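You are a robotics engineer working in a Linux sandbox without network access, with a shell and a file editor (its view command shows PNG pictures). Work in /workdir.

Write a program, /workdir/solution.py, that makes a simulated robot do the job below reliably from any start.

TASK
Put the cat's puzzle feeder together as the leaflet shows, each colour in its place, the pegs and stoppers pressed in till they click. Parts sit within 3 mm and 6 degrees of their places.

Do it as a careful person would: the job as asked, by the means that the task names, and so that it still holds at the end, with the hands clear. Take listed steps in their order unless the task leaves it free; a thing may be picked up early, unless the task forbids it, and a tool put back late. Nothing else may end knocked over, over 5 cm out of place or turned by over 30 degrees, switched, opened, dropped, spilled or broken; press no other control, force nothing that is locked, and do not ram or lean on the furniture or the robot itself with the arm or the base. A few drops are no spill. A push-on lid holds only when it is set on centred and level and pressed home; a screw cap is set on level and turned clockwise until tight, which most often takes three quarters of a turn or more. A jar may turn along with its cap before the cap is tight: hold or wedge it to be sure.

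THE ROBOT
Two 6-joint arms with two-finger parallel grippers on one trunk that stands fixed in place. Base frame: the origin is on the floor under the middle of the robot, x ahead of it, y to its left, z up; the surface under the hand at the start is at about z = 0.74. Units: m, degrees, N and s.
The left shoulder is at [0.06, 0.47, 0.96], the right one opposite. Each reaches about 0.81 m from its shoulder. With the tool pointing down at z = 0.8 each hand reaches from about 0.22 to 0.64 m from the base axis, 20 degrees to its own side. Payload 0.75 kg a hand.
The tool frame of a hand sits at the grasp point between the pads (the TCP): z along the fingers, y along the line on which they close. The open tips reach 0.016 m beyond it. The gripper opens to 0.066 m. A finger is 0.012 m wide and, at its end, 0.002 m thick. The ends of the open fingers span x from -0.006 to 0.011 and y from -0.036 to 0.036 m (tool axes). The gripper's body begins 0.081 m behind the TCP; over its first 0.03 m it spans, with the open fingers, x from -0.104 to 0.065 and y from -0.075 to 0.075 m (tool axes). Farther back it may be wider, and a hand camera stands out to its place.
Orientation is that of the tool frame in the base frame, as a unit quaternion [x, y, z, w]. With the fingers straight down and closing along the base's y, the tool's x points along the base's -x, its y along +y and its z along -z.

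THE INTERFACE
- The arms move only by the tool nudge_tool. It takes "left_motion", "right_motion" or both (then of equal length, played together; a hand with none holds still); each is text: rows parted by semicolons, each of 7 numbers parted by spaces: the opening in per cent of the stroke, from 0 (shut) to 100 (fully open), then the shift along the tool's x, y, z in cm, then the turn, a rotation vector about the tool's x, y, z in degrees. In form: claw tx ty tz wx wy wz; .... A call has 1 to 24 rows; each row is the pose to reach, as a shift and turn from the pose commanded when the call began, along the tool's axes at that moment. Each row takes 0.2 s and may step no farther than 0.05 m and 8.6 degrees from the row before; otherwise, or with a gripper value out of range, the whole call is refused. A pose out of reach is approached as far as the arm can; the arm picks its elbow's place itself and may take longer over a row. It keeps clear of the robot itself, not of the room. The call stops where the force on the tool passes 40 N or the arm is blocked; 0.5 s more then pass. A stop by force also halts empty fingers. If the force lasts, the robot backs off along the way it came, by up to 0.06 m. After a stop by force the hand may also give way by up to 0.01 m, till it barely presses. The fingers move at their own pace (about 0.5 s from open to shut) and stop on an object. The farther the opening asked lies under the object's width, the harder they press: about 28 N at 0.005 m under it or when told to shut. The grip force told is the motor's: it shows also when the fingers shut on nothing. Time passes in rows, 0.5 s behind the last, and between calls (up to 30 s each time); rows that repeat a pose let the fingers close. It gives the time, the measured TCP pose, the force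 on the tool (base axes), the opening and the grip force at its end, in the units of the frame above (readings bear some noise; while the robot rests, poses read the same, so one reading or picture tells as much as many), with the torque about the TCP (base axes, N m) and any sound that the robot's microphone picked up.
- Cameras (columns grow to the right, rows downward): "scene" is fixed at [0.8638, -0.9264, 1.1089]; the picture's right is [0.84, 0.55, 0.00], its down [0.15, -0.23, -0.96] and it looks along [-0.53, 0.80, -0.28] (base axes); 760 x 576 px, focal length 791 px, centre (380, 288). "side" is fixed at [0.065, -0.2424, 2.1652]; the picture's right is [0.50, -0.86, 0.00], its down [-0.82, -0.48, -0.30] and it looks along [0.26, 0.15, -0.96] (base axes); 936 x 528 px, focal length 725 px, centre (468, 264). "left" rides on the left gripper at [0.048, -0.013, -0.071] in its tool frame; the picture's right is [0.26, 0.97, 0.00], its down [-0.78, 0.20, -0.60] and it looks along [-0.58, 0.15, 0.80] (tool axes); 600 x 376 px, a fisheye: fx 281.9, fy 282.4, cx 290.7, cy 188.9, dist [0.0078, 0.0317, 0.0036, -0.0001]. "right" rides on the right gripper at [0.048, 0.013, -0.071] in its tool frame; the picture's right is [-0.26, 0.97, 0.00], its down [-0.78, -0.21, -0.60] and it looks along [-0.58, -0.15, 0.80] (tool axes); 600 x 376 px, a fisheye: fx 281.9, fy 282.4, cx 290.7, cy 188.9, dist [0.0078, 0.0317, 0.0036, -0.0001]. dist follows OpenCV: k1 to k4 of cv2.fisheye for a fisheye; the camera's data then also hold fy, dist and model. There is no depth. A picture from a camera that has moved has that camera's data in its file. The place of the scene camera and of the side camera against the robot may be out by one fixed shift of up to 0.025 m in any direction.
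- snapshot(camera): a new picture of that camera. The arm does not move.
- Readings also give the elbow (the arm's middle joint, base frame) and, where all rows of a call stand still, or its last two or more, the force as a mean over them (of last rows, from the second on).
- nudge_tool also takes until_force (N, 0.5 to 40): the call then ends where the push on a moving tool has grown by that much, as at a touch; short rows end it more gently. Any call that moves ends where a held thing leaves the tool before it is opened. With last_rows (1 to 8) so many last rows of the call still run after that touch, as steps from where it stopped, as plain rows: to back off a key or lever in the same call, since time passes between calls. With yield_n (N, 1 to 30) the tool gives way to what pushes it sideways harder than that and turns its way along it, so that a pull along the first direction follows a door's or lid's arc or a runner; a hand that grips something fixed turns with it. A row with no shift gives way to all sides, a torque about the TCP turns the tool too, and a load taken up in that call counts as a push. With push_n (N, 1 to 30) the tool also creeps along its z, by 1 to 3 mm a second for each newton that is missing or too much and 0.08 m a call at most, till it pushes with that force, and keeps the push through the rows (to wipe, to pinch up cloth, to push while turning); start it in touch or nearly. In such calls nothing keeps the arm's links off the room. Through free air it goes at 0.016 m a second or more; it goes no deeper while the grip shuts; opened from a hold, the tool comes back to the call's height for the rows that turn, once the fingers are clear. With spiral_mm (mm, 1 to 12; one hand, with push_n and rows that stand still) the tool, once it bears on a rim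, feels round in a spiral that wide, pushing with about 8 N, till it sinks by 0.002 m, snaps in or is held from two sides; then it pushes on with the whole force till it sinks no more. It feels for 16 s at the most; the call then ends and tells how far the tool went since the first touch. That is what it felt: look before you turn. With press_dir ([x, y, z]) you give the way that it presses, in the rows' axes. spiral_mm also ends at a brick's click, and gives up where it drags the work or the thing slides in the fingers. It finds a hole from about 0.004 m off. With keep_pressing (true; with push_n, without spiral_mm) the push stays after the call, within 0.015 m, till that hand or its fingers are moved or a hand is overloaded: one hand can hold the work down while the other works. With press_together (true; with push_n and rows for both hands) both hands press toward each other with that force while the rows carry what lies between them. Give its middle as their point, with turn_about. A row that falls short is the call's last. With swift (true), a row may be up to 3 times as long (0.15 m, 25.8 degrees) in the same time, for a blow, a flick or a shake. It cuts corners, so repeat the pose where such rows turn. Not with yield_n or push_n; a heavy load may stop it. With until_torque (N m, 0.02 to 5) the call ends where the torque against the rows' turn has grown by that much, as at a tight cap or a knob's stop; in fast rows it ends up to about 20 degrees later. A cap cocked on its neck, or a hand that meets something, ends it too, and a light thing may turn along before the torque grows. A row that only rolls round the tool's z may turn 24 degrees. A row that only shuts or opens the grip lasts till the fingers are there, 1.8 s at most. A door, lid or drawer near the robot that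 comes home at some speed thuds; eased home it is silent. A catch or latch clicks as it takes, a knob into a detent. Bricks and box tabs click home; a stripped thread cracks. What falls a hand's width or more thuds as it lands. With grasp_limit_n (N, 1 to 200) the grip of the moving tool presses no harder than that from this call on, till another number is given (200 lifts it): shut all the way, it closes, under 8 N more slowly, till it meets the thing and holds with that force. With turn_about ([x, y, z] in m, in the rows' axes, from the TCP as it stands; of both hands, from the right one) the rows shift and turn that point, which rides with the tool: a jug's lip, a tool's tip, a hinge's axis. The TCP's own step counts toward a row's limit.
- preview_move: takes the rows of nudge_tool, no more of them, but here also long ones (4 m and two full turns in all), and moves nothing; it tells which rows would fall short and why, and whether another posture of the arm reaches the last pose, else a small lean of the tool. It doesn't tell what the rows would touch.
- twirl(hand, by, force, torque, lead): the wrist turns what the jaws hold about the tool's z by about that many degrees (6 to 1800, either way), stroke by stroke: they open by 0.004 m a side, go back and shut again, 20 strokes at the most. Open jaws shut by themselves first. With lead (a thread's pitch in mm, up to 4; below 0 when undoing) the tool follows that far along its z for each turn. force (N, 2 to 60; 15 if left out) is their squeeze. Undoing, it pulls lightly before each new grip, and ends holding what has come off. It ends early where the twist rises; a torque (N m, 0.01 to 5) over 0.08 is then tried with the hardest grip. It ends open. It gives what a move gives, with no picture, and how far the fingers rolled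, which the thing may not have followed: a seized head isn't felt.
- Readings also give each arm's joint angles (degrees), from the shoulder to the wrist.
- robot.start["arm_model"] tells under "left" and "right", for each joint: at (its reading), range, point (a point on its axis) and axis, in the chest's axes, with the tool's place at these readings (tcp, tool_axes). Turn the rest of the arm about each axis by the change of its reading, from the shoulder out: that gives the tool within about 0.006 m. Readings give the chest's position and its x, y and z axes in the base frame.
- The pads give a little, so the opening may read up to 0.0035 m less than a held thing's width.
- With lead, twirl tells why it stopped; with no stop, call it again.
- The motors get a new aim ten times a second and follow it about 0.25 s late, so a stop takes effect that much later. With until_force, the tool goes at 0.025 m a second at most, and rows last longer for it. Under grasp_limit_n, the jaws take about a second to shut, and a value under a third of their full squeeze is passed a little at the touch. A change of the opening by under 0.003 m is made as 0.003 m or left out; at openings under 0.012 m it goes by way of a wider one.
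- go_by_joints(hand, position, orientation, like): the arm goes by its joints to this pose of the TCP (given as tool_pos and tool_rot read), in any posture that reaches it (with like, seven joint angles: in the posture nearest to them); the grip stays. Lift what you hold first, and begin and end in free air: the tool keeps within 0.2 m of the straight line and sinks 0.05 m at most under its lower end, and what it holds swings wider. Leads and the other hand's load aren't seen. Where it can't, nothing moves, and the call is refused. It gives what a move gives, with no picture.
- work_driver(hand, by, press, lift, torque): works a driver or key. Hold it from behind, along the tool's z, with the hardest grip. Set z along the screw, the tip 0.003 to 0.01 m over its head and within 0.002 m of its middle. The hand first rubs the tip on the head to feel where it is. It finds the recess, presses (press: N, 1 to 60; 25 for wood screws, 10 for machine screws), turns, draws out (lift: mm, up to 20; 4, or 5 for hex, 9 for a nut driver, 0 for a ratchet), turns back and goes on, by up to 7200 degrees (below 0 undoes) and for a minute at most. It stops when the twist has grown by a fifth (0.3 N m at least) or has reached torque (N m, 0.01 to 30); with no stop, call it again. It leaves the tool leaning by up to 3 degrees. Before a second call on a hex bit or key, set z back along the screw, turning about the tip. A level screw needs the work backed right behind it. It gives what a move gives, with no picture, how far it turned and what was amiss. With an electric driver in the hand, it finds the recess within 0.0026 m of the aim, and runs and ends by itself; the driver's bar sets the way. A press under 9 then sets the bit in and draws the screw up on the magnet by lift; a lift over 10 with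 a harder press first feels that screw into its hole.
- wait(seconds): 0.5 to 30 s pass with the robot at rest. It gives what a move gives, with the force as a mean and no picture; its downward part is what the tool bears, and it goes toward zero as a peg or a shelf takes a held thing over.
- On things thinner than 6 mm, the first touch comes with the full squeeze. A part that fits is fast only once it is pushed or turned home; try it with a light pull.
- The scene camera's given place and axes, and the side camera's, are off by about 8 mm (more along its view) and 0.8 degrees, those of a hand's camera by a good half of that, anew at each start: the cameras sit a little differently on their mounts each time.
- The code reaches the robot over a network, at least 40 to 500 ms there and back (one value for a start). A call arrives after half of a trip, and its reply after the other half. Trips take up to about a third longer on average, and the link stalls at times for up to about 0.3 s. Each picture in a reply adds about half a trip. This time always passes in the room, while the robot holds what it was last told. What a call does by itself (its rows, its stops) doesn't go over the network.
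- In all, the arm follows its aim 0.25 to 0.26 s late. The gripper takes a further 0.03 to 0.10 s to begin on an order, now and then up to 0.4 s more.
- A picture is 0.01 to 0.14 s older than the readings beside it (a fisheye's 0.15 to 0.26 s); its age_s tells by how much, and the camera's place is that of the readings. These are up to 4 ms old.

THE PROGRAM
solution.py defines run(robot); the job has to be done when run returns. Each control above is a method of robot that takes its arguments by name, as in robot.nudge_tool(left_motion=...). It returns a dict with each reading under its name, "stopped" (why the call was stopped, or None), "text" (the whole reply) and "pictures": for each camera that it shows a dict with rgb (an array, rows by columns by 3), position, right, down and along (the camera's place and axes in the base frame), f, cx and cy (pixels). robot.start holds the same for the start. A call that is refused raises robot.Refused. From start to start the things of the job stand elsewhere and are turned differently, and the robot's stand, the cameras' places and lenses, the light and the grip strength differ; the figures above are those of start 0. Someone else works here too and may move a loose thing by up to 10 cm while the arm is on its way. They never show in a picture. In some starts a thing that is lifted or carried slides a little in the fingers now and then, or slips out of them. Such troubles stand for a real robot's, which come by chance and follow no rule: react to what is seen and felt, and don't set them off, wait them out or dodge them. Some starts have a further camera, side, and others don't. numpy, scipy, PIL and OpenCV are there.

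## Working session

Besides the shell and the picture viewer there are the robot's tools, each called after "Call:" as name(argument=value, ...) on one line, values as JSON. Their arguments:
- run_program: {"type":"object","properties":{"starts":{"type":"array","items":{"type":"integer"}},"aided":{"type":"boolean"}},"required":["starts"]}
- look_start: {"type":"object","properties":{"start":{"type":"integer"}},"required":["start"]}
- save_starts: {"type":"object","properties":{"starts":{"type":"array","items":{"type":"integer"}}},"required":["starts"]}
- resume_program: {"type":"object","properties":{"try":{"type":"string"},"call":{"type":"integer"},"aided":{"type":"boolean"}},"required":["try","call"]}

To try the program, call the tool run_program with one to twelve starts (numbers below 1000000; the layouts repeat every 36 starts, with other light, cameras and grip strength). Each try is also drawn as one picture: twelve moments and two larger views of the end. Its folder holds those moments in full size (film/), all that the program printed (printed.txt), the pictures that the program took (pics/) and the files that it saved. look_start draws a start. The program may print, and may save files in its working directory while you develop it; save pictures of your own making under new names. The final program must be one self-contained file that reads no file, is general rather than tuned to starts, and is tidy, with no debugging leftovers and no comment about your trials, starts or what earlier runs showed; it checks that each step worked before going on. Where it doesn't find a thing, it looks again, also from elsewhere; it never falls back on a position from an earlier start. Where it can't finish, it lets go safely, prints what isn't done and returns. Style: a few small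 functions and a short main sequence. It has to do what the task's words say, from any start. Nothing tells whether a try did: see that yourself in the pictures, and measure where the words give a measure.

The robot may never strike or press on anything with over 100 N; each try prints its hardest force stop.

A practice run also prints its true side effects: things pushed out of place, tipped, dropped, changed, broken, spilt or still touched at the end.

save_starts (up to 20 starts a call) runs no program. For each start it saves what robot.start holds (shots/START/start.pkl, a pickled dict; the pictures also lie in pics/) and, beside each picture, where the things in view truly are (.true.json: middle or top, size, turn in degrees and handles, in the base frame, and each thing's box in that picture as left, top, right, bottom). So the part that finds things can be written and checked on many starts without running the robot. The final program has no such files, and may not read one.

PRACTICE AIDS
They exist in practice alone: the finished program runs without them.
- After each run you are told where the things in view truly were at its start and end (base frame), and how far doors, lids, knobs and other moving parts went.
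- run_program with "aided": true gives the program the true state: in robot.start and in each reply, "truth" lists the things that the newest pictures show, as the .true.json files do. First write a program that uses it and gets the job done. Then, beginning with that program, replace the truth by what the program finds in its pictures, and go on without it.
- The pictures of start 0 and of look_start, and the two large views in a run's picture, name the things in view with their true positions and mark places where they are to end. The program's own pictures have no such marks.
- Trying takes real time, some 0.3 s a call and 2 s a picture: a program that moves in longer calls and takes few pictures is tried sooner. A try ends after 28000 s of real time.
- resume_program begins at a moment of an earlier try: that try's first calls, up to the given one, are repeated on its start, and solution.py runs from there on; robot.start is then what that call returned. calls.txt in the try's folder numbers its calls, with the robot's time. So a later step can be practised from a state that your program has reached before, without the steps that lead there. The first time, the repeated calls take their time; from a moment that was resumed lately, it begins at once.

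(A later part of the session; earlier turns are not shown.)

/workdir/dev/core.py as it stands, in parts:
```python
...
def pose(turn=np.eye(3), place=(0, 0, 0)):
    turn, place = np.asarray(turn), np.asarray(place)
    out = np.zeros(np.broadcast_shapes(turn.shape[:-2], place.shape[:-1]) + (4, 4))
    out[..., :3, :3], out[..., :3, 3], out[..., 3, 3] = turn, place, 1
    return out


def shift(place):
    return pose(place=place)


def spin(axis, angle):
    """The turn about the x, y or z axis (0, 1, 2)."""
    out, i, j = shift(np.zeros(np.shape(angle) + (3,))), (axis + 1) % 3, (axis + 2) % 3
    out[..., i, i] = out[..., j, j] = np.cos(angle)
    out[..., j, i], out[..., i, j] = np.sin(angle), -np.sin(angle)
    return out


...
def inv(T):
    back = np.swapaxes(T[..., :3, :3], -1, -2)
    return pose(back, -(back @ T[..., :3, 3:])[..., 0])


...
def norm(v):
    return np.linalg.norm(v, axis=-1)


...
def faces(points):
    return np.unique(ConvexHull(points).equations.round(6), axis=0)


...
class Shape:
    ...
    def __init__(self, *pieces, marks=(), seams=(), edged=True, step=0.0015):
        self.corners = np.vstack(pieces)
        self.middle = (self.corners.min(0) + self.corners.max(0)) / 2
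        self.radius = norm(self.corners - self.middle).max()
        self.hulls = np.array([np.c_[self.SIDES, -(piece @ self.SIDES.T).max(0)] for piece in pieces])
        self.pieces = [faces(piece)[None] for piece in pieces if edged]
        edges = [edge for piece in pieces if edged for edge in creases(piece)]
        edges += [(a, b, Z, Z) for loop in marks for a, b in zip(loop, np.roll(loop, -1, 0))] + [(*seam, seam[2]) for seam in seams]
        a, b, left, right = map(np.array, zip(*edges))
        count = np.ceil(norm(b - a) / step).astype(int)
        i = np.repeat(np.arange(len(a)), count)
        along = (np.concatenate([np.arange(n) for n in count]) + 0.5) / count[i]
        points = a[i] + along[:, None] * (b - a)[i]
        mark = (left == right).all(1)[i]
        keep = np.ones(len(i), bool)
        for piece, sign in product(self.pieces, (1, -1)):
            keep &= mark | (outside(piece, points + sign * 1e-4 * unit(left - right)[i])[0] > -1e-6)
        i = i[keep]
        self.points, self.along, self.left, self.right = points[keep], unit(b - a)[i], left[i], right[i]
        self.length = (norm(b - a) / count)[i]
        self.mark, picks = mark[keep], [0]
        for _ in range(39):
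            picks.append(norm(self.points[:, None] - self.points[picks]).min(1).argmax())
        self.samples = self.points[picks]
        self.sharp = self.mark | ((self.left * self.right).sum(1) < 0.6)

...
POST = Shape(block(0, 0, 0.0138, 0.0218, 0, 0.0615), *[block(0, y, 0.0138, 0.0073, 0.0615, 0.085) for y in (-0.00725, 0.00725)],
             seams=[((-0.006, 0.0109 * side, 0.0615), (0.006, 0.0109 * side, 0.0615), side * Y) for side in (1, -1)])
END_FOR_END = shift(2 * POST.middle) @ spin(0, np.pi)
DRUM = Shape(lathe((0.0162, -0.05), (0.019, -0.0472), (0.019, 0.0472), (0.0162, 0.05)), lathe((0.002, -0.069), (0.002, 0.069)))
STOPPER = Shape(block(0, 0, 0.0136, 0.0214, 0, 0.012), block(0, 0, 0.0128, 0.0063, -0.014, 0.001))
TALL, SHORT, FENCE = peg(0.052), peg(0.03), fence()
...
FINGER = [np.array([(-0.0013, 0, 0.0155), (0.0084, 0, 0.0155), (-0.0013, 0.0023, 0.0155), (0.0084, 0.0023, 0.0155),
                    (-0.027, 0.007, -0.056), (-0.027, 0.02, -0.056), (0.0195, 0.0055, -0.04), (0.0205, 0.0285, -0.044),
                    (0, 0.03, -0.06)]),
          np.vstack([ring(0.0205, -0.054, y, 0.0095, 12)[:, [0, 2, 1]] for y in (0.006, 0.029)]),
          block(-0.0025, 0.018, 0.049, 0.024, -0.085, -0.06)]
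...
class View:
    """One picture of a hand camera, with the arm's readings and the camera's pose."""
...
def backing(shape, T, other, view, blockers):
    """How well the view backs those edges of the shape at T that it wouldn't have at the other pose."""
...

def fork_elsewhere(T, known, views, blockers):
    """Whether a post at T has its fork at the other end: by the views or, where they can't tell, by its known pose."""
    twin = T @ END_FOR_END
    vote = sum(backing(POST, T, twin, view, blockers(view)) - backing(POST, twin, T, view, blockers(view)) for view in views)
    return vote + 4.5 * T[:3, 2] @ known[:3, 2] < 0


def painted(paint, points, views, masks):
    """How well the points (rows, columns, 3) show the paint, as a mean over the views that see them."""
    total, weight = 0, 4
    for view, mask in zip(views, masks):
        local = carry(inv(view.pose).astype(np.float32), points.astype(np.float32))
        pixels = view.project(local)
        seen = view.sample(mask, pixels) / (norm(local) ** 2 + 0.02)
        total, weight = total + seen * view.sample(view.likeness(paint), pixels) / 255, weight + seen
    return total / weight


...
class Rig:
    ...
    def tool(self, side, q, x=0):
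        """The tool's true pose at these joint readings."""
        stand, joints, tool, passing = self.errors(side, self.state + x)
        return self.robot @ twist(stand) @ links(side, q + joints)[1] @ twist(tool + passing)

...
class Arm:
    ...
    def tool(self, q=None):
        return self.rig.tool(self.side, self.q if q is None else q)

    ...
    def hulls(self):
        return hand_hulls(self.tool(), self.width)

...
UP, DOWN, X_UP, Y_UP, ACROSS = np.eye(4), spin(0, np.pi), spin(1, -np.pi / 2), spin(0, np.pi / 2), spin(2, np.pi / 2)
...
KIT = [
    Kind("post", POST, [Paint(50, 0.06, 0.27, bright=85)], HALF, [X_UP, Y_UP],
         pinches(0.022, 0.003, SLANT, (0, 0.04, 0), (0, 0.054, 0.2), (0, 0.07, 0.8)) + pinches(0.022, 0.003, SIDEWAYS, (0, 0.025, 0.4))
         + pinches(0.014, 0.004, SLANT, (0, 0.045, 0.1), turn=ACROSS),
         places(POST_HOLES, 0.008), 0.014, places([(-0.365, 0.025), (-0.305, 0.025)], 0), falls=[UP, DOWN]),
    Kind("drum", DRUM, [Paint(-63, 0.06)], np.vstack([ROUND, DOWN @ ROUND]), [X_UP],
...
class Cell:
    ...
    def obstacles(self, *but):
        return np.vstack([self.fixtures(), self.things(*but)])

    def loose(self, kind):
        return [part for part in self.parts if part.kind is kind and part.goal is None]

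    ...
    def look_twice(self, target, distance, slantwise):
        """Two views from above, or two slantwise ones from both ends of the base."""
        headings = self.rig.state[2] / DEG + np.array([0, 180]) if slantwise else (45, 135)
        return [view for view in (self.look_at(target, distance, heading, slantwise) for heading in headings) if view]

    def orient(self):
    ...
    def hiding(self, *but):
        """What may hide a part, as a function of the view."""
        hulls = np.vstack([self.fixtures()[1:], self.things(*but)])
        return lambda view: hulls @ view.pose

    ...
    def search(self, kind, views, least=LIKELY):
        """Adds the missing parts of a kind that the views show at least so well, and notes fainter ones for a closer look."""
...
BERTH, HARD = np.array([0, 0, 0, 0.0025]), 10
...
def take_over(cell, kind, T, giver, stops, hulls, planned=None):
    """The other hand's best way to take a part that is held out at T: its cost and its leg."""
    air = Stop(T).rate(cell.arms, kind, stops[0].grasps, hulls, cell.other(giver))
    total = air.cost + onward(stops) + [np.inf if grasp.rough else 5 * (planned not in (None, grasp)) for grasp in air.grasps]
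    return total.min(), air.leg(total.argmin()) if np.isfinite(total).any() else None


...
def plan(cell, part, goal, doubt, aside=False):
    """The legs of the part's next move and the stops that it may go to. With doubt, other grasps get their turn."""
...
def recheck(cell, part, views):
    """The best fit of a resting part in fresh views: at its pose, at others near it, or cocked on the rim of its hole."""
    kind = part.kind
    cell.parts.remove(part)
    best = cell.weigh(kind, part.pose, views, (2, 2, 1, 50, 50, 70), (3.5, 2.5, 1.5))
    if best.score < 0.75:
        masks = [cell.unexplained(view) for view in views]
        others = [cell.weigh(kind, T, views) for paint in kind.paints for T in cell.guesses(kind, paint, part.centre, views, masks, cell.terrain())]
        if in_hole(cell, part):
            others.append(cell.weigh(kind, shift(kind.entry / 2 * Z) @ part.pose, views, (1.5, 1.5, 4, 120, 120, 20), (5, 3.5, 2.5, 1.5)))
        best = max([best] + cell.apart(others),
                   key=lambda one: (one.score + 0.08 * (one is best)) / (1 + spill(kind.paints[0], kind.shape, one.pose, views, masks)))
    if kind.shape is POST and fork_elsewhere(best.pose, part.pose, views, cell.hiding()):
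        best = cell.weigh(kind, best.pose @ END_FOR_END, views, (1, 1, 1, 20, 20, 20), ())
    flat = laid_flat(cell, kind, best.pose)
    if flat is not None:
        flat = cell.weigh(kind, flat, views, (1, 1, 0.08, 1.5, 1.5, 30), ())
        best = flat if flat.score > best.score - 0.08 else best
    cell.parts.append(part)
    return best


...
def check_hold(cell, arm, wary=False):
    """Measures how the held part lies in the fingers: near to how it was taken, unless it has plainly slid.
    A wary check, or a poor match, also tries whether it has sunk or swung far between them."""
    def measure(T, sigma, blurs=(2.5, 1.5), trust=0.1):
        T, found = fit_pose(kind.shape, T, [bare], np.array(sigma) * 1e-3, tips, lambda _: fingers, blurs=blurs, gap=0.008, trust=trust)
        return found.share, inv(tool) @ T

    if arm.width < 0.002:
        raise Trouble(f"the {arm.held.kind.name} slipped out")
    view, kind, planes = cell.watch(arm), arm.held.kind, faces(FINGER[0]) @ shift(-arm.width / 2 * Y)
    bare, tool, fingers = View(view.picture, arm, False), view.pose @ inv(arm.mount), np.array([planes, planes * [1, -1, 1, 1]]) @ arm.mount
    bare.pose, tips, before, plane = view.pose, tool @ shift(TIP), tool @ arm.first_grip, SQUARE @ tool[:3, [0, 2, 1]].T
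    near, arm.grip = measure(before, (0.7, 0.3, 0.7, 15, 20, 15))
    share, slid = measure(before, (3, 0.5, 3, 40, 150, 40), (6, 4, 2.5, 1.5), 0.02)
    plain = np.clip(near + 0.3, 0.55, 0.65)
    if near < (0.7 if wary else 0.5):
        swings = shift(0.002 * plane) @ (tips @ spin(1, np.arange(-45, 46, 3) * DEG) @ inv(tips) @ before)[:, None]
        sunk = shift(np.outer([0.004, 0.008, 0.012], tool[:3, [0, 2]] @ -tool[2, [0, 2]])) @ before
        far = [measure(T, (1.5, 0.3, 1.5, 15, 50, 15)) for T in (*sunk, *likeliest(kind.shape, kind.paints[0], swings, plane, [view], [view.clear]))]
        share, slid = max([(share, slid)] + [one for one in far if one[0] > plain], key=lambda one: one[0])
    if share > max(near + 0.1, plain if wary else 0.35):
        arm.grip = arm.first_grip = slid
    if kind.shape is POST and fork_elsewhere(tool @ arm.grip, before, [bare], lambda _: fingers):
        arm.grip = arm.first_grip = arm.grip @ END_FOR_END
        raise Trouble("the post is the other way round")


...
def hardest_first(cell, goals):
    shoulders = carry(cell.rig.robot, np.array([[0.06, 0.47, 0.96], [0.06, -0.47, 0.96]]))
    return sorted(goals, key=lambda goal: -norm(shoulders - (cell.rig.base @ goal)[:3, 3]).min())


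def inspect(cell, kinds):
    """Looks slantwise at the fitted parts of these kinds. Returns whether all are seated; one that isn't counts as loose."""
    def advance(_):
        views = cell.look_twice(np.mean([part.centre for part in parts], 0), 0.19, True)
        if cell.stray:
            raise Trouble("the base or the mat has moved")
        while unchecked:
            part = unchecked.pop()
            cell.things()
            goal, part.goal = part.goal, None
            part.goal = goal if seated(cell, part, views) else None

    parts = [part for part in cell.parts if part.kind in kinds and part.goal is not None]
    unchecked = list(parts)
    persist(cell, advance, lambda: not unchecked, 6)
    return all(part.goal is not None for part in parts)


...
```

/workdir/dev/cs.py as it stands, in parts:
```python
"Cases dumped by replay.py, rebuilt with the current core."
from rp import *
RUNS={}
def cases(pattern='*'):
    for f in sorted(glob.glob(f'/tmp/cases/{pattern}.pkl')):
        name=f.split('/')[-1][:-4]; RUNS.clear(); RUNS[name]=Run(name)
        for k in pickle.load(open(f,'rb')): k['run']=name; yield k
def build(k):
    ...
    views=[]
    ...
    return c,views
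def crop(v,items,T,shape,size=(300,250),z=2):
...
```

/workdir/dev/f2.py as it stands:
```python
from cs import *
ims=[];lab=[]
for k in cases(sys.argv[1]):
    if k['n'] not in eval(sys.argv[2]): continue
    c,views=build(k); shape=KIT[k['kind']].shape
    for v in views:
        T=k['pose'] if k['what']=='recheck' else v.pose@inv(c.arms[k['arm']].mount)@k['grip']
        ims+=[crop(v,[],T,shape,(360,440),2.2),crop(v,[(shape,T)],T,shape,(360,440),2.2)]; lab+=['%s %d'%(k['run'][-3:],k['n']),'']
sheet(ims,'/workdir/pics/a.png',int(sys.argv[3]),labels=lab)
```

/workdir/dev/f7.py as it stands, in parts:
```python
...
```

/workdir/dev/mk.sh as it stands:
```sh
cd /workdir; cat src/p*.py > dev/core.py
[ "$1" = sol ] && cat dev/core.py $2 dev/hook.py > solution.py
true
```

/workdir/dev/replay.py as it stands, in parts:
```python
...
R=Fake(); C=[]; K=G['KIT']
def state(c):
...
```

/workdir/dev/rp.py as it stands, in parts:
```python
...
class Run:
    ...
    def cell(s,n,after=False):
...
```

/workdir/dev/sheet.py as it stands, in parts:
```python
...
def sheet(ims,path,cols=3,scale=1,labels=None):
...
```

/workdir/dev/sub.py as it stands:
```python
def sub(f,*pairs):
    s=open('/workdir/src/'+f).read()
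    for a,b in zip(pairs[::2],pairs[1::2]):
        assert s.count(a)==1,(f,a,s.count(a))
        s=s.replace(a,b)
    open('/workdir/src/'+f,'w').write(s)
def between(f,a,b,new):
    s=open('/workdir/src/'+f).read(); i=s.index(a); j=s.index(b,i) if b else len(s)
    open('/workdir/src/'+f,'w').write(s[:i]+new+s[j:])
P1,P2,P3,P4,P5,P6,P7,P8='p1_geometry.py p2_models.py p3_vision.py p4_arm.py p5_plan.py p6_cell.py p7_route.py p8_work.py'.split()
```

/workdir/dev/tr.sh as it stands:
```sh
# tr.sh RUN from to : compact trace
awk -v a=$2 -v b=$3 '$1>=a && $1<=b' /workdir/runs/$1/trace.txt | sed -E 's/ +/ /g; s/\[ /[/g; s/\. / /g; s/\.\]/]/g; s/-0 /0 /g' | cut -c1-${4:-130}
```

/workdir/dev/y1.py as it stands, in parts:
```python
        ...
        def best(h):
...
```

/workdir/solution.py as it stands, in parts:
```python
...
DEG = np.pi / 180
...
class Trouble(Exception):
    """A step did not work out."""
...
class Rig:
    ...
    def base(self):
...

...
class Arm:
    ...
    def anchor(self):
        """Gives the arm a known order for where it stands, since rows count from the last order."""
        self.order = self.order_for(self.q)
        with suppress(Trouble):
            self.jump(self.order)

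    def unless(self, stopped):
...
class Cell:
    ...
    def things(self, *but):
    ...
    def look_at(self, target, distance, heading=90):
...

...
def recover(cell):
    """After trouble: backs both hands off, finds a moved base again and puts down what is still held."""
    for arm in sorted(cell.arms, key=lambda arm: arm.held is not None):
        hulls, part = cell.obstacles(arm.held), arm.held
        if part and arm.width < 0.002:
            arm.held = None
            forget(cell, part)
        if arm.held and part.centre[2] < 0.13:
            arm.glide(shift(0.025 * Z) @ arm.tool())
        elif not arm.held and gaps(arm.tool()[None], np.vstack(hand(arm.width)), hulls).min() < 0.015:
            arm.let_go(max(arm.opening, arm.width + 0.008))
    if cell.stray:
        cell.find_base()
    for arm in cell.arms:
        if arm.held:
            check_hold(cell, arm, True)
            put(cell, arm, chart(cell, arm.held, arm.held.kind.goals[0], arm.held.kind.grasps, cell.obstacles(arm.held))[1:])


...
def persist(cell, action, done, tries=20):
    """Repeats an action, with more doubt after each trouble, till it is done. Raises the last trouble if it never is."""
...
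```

```bash
cd /workdir/dev; export OMP_NUM_THREADS=1 OPENBLAS_NUM_THREADS=1; cat > e.py <<'EOF'
from sub import *
sub(P3,'''def fork_elsewhere(T, known, views, blockers):
    """Whether a post at T has its fork at the other end: by the views or, where they can't tell, by its known pose."""''',
'''def fork_elsewhere(T, known, weight, views, blockers):
    """Whether a post at T has its fork at the other end. Its known pose weighs as much as so many edge points."""''','vote + 4.5 * T','vote + weight * T')
sub(P8,'fork_elsewhere(best.pose, part.pose, views','fork_elsewhere(best.pose, part.pose, 10, views','fork_elsewhere(tool @ arm.grip, before, [bare]','fork_elsewhere(tool @ arm.grip, before, 6, [bare]')
EOF
python e.py; sh mk.sh; cat > f9.py <<'EOF'
from cs import *
for k in cases('*397'):
    if k['what']=='recheck' and 840<k['n']<852:
        c,views=build(k); p=c.parts[k['part']]; c.blanks=[p.centre]; t=time.time(); b=recheck(c,p,views); print(k['n'],k['score'],b.score,b.pose[2,:3],b.centre*1e3,time.time()-t)
        ims=[crop(v,[(FENCE,b.pose)],b.pose,FENCE,(500,400),2) for v in views]
        c.parts.remove(p); c.search(p.kind,views); print([(q.score,q.pose[2,:3],q.centre*1e3) for q in c.loose(p.kind)])
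q=min(c.loose(p.kind),key=lambda q:norm(q.centre-b.centre)); legs,stops=plan(c,q,q.kind.goals[0],0); print([(l.arm.name,l.grasp.width,l.tool[2,2]) for l in legs])
sheet(ims,'/workdir/pics/a.png',2)
EOF
python f9.py; cat > f10.py <<'EOF'
from cs import *
import core
for k in cases('*397'):
    if k['what']=='hold' and k['n']==832:
        c,views=build(k); R=RUNS[k['run']]; c0=R.cell(821); p0=[p for p in c0.loose(KIT[5]) if 1][k['state']['arms'][k['arm']]['held']-[i for i,p in enumerate(c0.parts) if p.kind is KIT[5]][0]]
        g=hardest_first(c0,KIT[5].goals)[0]; legs,stops=plan(c0,p0,g,0); print([(l.arm.name,l.grasp.width) for l in legs])
        giver=c.arms[k['arm']]; part=giver.held; hulls=np.vstack([c.obstacles(part),giver.hulls()-BERTH/2])
        r=take_over(c,part.kind,part.pose,giver,stops,hulls,legs[1].grasp); print(r[0],r[1] and r[1].grasp.pose[:3,3])
EOF
python f10.py
```

```text
845 0.2659408417562895 0.44024974593026334 [0.1 1.  0.3] [504.7  -5.6  26.4] 0.46131372451782227
[(np.float64(0.8080336365502325), array([-0., -0.,  1.]), array([290.4, -84.9,  19.7])), (np.float64(0.7598198143472059), array([-0., -0.,  1.]), array([336.4, -84.8,  20.3])), (np.float64(0.533144851364684), array([0.1, 0.5, 0.8]), array([510.7,  -4.3,  18. ]))]
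850 0.4093987597428112 0.7637749295268436 [0. 1. 0.] [515.4  -8.5  23. ] 0.6687965393066406
[(np.float64(0.8080336365502325), array([-0., -0.,  1.]), array([290.4, -84.9,  19.7])), (np.float64(0.7598198143472059), array([-0., -0.,  1.]), array([336.4, -84.8,  20.3])), (np.float64(0.7297369593557177), array([-0.,  1., -0.]), array([516.4,  -7.8,  22.9]))]
[('right', 0.006, np.float64(-0.9747839723831768)), ('left', 0.006, np.float64(-0.6427876096865391))]Traceback (most recent call last):
  File "/workdir/dev/f10.py", line 5, in <module>
    c,views=build(k); R=RUNS[k['run']]; c0=R.cell(821); p0=[p for p in c0.loose(KIT[5]) if 1][k['state']['arms'][k['arm']]['held']-[i for i,p in enumerate(c0.parts) if p.kind is KIT[5]][0]]
                                                           ~~~~~~~~~~~~~~~~~~~~~~~~~~~~~~~~~~^^^^^^^^^^^^^^^^^^^^^^^^^^^^^^^^^^^^^^^^^^^^^^^^^^^^^^^^^^^^^^^^^^^^^^^^^^^^^^^^^^^^^^^^^^^^^^^^
IndexError: list index out of range
```

View /workdir/pics/a.png

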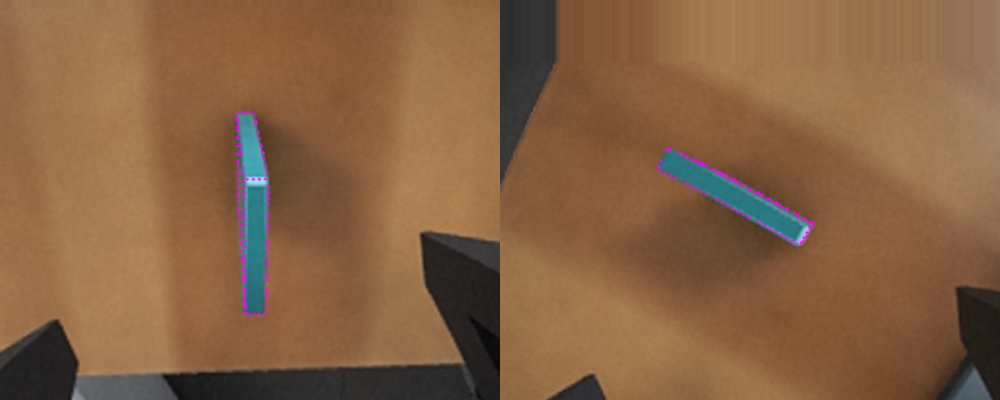

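```bash
cd /workdir/dev; export OMP_NUM_THREADS=1 OPENBLAS_NUM_THREADS=1; cat > f11.py <<'EOF'
from cs import *
from collections import defaultdict
E=defaultdict(list)
for k in cases('*'):
    if k['kind'] not in (5,6): continue
    c,views=build(k); shape=KIT[k['kind']].shape
    if k['what']=='hold':
        a=c.arms[k['arm']]; v=views[0]; planes=faces(FINGER[0])@shift(-a.width/2*Y); bare=View(v.picture,a,False); bare.pose=v.pose; fingers=np.array([planes,planes*[1,-1,1,1]])@a.mount
        T,views,bl=v.pose@inv(a.mount)@k['grip'],[bare],lambda _:fingers
    else:
        c.parts.pop(k['part']); T,bl=k['pose'],c.hiding()
    W=T@shift(2*shape.middle)@DOWN
    E[KIT[k['kind']].name,k['what']].append((round(sum(backing(shape,T,W,v,bl(v))-backing(shape,W,T,v,bl(v)) for v in views)),k['run'][-3:],k['n']))
for k,v in E.items(): print(k,len(v),sorted(v)[:8],np.percentile([x[0] for x in v],[25,50,75]))
EOF
python f11.py; cat > f10.py <<'EOF'
from cs import *
for k in cases('*397'):
    if k['what']=='hold' and k['n']==832:
        c,views=build(k); R=RUNS[k['run']]; c0=R.cell(821); giver=c.arms[k['arm']]; part=giver.held; p0=[p for p in c0.loose(KIT[5]) if all(norm(p.centre-q.centre)>.01 for q in c.parts)][0]
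        g=hardest_first(c0,KIT[5].goals)[0]; legs,stops=plan(c0,p0,g,0); print([(l.arm.name,l.grasp.width) for l in legs])
        hulls=np.vstack([c.obstacles(part),giver.hulls()-BERTH/2])
        r=take_over(c,part.kind,part.pose,giver,stops,hulls,legs[1].grasp); print(r[0],r[1] and r[1].grasp.pose[:3,3])
EOF
python f10.py; tail -3 /tmp/replay.log
```

```text
('fence', 'recheck') 57 [(-5, '418', 874), (0, '363', 623), (0, '363', 647), (0, '363', 650), (0, '363', 674), (0, '363', 677), (0, '363', 700), (0, '363', 867)] [0. 0. 0.]
('fence', 'hold') 69 [(-1, '397', 866), (0, '397', 864), (0, '397', 877), (0, '397', 880), (0, '397', 883), (0, '397', 890), (0, '397', 897), (0, '397', 904)] [0. 1. 9.]
('well', 'recheck') 45 [(-76, '363', 707), (-31, '363', 703), (0, '412', 576), (11, '363', 765), (25, '412', 605), (27, '363', 795), (29, '431', 606), (30, '418', 723)] [35. 53. 58.]
('well', 'hold') 55 [(12, '363', 772), (29, '431', 588), (44, '363', 723), (49, '418', 730), (49, '431', 593), (50, '363', 777), (51, '418', 636), (52, '431', 638)] [54.  57.  57.5]
[('right', 0.006), ('left', 0.006)]
9.779326599152647 [ 0. -0.  0.]
022_start363 done 872 873 144 cpu 111
023_start412 done 747 748 126 cpu 89
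023_start401 done 883 884 153 cpu 139
```

```bash
cd /workdir/dev; export OMP_NUM_THREADS=1 OPENBLAS_NUM_THREADS=1; sh tr.sh 022_start363 700 735 150 | grep -v " at \["; python f2.py '*363' '(703,707,765)' 6
```

```text
 700 recheck 0.86 [0.2 0.1]
 700 DONE fence 26
 700 ===== well [-3 -54 8]
 700 plan well [-214.7 -130.2 16.1] up [0 0 1] left w44 o60 lean -10 c0.0 doubt 0.0 (False,)
 703 recheck 0.01 [10.8 0.5]
 707 recheck 0.00 [8.9 0.5]
 707 TROUBLE the well isn't where it was
 707 recover
 711 survey 4 re74 ye74 bl84 we78 we73 we82 missing [] hints 0
 711 plan well [-194.8 -55.3 16.7] up [0 0 1] left w44 o60 lean 10 c0.0 doubt 0.4 (False,)
 713 recheck 0.87 [1.7 1 ]
 718 closed w42.8 miss [1 0.1 -0.7 0 0 -0.1]
 720 grip 191/223 w42.8 [0.2 0 -0.3 -0.1 -0.9 0 ] slid 0.01 reg 214/227
 720 place GOAL [-2.7 -54.3 8 ] cost 0.6 rest 0.0 lean 9 q [52 45 71 4 53 -25]
 723 grip 178/224 w42.8 [0.2 0.1 0 0 0 0 ] slid 0.00 reg 210/230
 726 grip 187/224 w42.8 [0 0 0 0 0 -0] slid 0.01 reg 238/255
 734 let_go w42.8
```

View /workdir/pics/a.png

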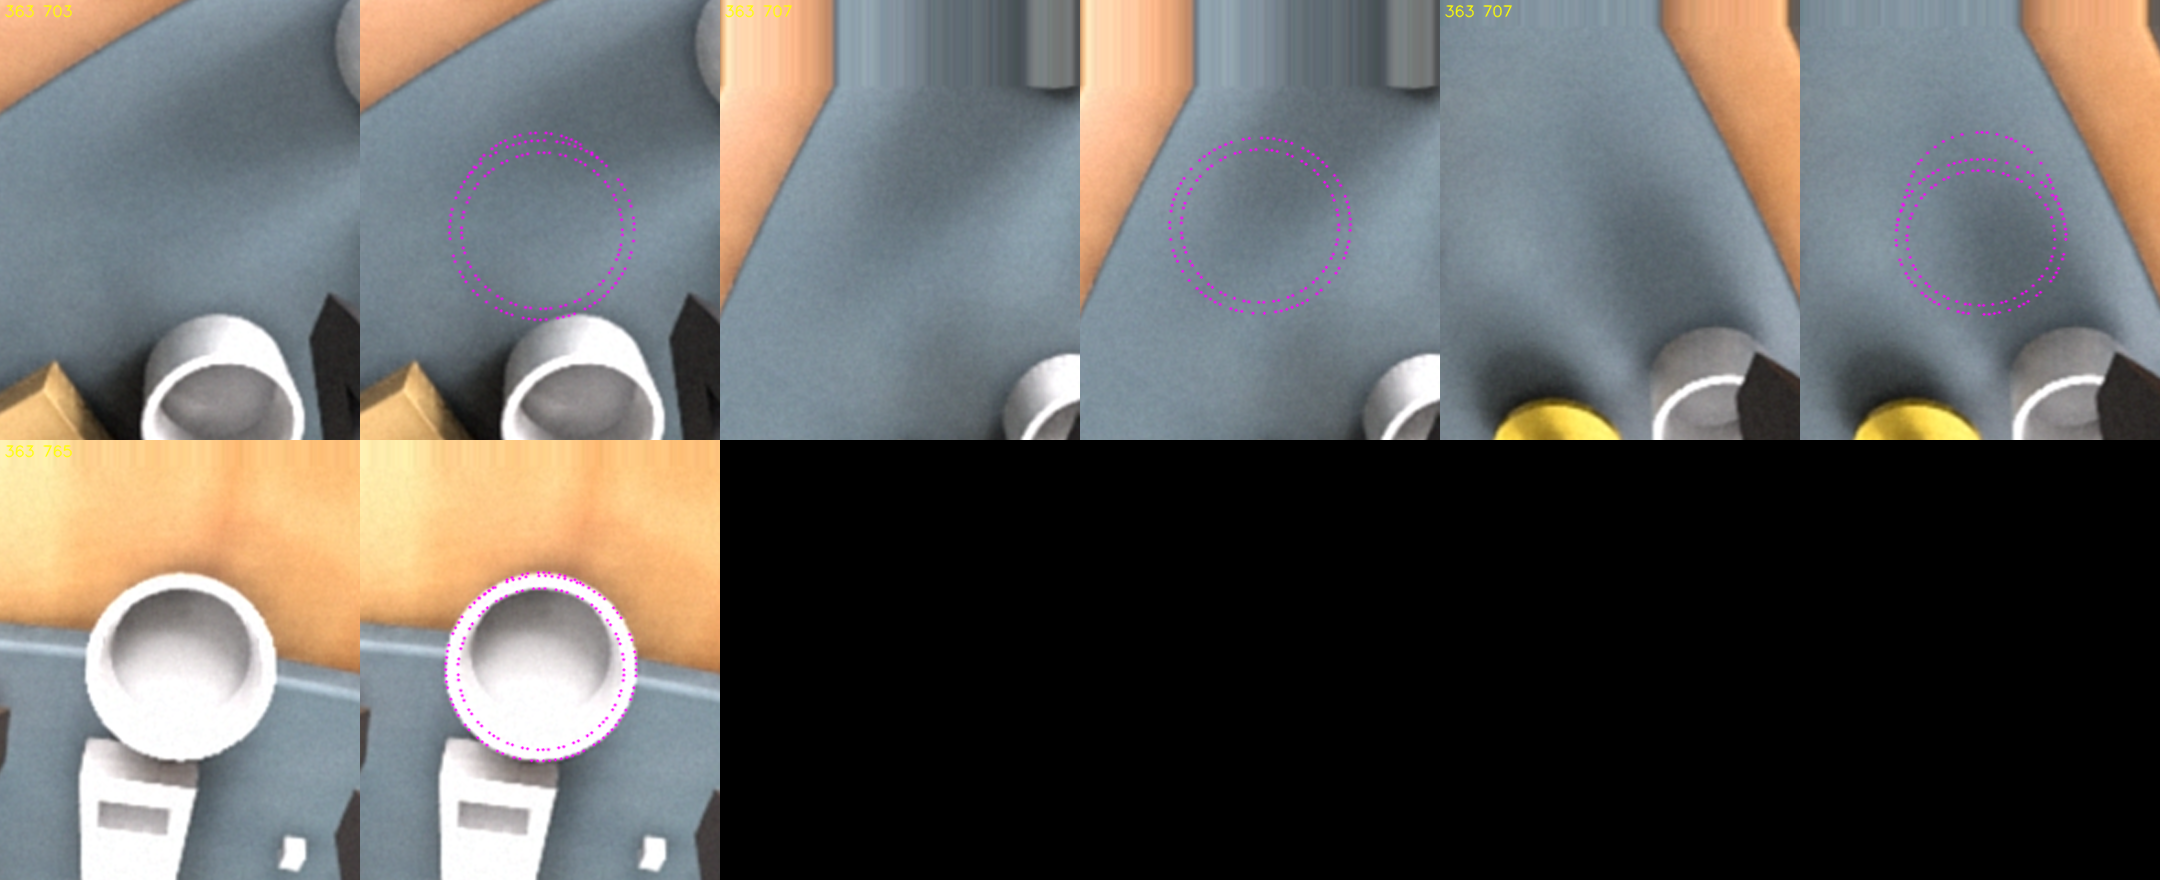

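```bash
cd /workdir/dev; export OMP_NUM_THREADS=1 OPENBLAS_NUM_THREADS=1; cat > e.py <<'EOF'
from sub import *
sub(P2,'''END_FOR_END = shift(2 * POST.middle) @ spin(0, np.pi)
''','')
sub(P1,'''        self.radius = norm(self.corners - self.middle).max()
''','''        self.radius, self.flip = norm(self.corners - self.middle).max(), shift(2 * self.middle) @ spin(0, np.pi)
''')
between(P3,'def fork_elsewhere(','def painted(','''def end_for_end(shape, T, known, weight, views, blockers):
    """Whether the shape lies the other way round than at T. Its known pose weighs as much as so many edge points."""
    twin = T @ shape.flip
    vote = sum(backing(shape, T, twin, view, blockers(view)) - backing(shape, twin, T, view, blockers(view)) for view in views)
    return vote + weight * T[:3, 2] @ known[:3, 2] < 0


''')
sub(P8,'if kind.shape is POST and fork_elsewhere(best.pose, part.pose, 10,','if kind.shape in (POST, FENCE) and end_for_end(kind.shape, best.pose, part.pose, 10,',
'best.pose @ END_FOR_END','best.pose @ kind.shape.flip','fork_elsewhere(tool @ arm.grip,','end_for_end(POST, tool @ arm.grip,','arm.grip @ END_FOR_END','arm.grip @ POST.flip')
EOF
python e.py; sed -i 's/fork_elsewhere/end_for_end/' dry.py; sh mk.sh; python f7.py '023*4[12][14]' | grep -v HOLD | head -20; python dry.py 006_start37; tail -3 /tmp/replay.log
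```

```text
411 102 post put 1 old 0.59 [ 11.3 163. ] new 0.53 [16.6 23.4]
411 132 post take 2 old 0.75 [2.1 2.7] new 0.75 [  2.2 178.8]
411 228 drum put 2 old 0.78 [26.4 15.9] new 0.76 [24.4 21.7]
411 460 drum put 1 old 0.01 [4.3 3.6] new 0.02 [8.4 3.6]
424 148 post take 1 old 0.66 [2.4 2.9] new 0.73 [4.7 4.6]
424 167 post put 1 old 0.82 [  1.1 179.1] new 0.68 [1.  0.6]
424 176 post take 2 old 0.52 [1.3 5. ] new 0.46 [  1.3 179. ]
424 209 post put 1 old 0.59 [0.2 1.1] new 0.65 [  2.6 179.8]
424 212 post take 1 old 0.65 [2.  4.8] new 0.71 [1.4 4.7]
424 231 post put 1 old 0.85 [  1.5 179.5] new 0.67 [0.3 0.6]
424 240 post take 2 old 0.67 [1.6 5.1] new 0.67 [  1.6 179.4]
59
po po ok dr ok st st ta ta ta sh sh sh fe fe fe ok we we we ok re ye bl ok ok | calls 811 troubles 0 real 58 cpu 57 MB 207
023_start412 done 747 748 126 cpu 89
023_start401 done 883 884 153 cpu 139
023_start416 done 830 831 141 cpu 103
```

```bash
cd /workdir/dev; export OMP_NUM_THREADS=1 OPENBLAS_NUM_THREADS=1; cat > e.py <<'EOF'
from sub import *
sub(P6,'''        """Two views from above, or two slantwise ones from both ends of the base."""
        headings = self.rig.state[2] / DEG + np.array([0, 180]) if slantwise else (45, 135)
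        return [view for view in (self.look_at(target, distance, heading, slantwise) for heading in headings) if view]
''','''        """Two views from above, or two slantwise ones from both ends of the base; these count only if they match the base."""
        headings = self.rig.state[2] / DEG + np.array([0, 180]) if slantwise else (45, 135)
        views = (self.look_at(target, distance, heading, slantwise) for heading in headings)
        return [view for view in views if view and not (slantwise and self.stray)]
''')
sub(P8,'''        if cell.stray:
            raise Trouble("the base or the mat has moved")
        while unchecked:
            part = unchecked.pop()
            cell.things()
''','''        while unchecked:
            part = unchecked.pop()
            cell.things()
''','''    persist(cell, advance, lambda: not unchecked, 6)
''','''    with suppress(Trouble):
        persist(cell, advance, lambda: not unchecked, 5)
''')
EOF
python e.py; sh mk.sh sol extra.py 2>&1; sh mk.sh sol dev/extra.py; tail -12 ../solution.py; rm -rf src024; cp -r ../src src024; pkill -f replay.py; pkill -f replay.py; python dry.py 006_start37; rm -f /tmp/stop; ps aux | grep replay | head
```

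```text
cat: extra.py: No such file or directory
    except Trouble as trouble:
        fitted = [part.kind for part in cell.parts if part.goal is not None]
        print(f"Stopped: {trouble}. Not done:", ", ".join(kind.name for kind in KIT if fitted.count(kind) < len(kind.goals)))
    clear_hands(cell)
LIMIT=4500


# ======== development hooks
import sys as _sys, time as _time, pickle as _pickle, os as _os, traceback as _tb, functools as _ft
_sys.path.insert(0, '/workdir/dev')
import hooks as _hooks
run = _hooks.install(globals())
po po ok dr ok st st ta ta ta sh sh sh fe fe fe ok we we we ok re ye bl ok ok | calls 811 troubles 0 real 57 cpu 57 MB 205
agent    13775  0.0  0.0   4320  2616 ?        S    04:47   0:00 grep replay
```

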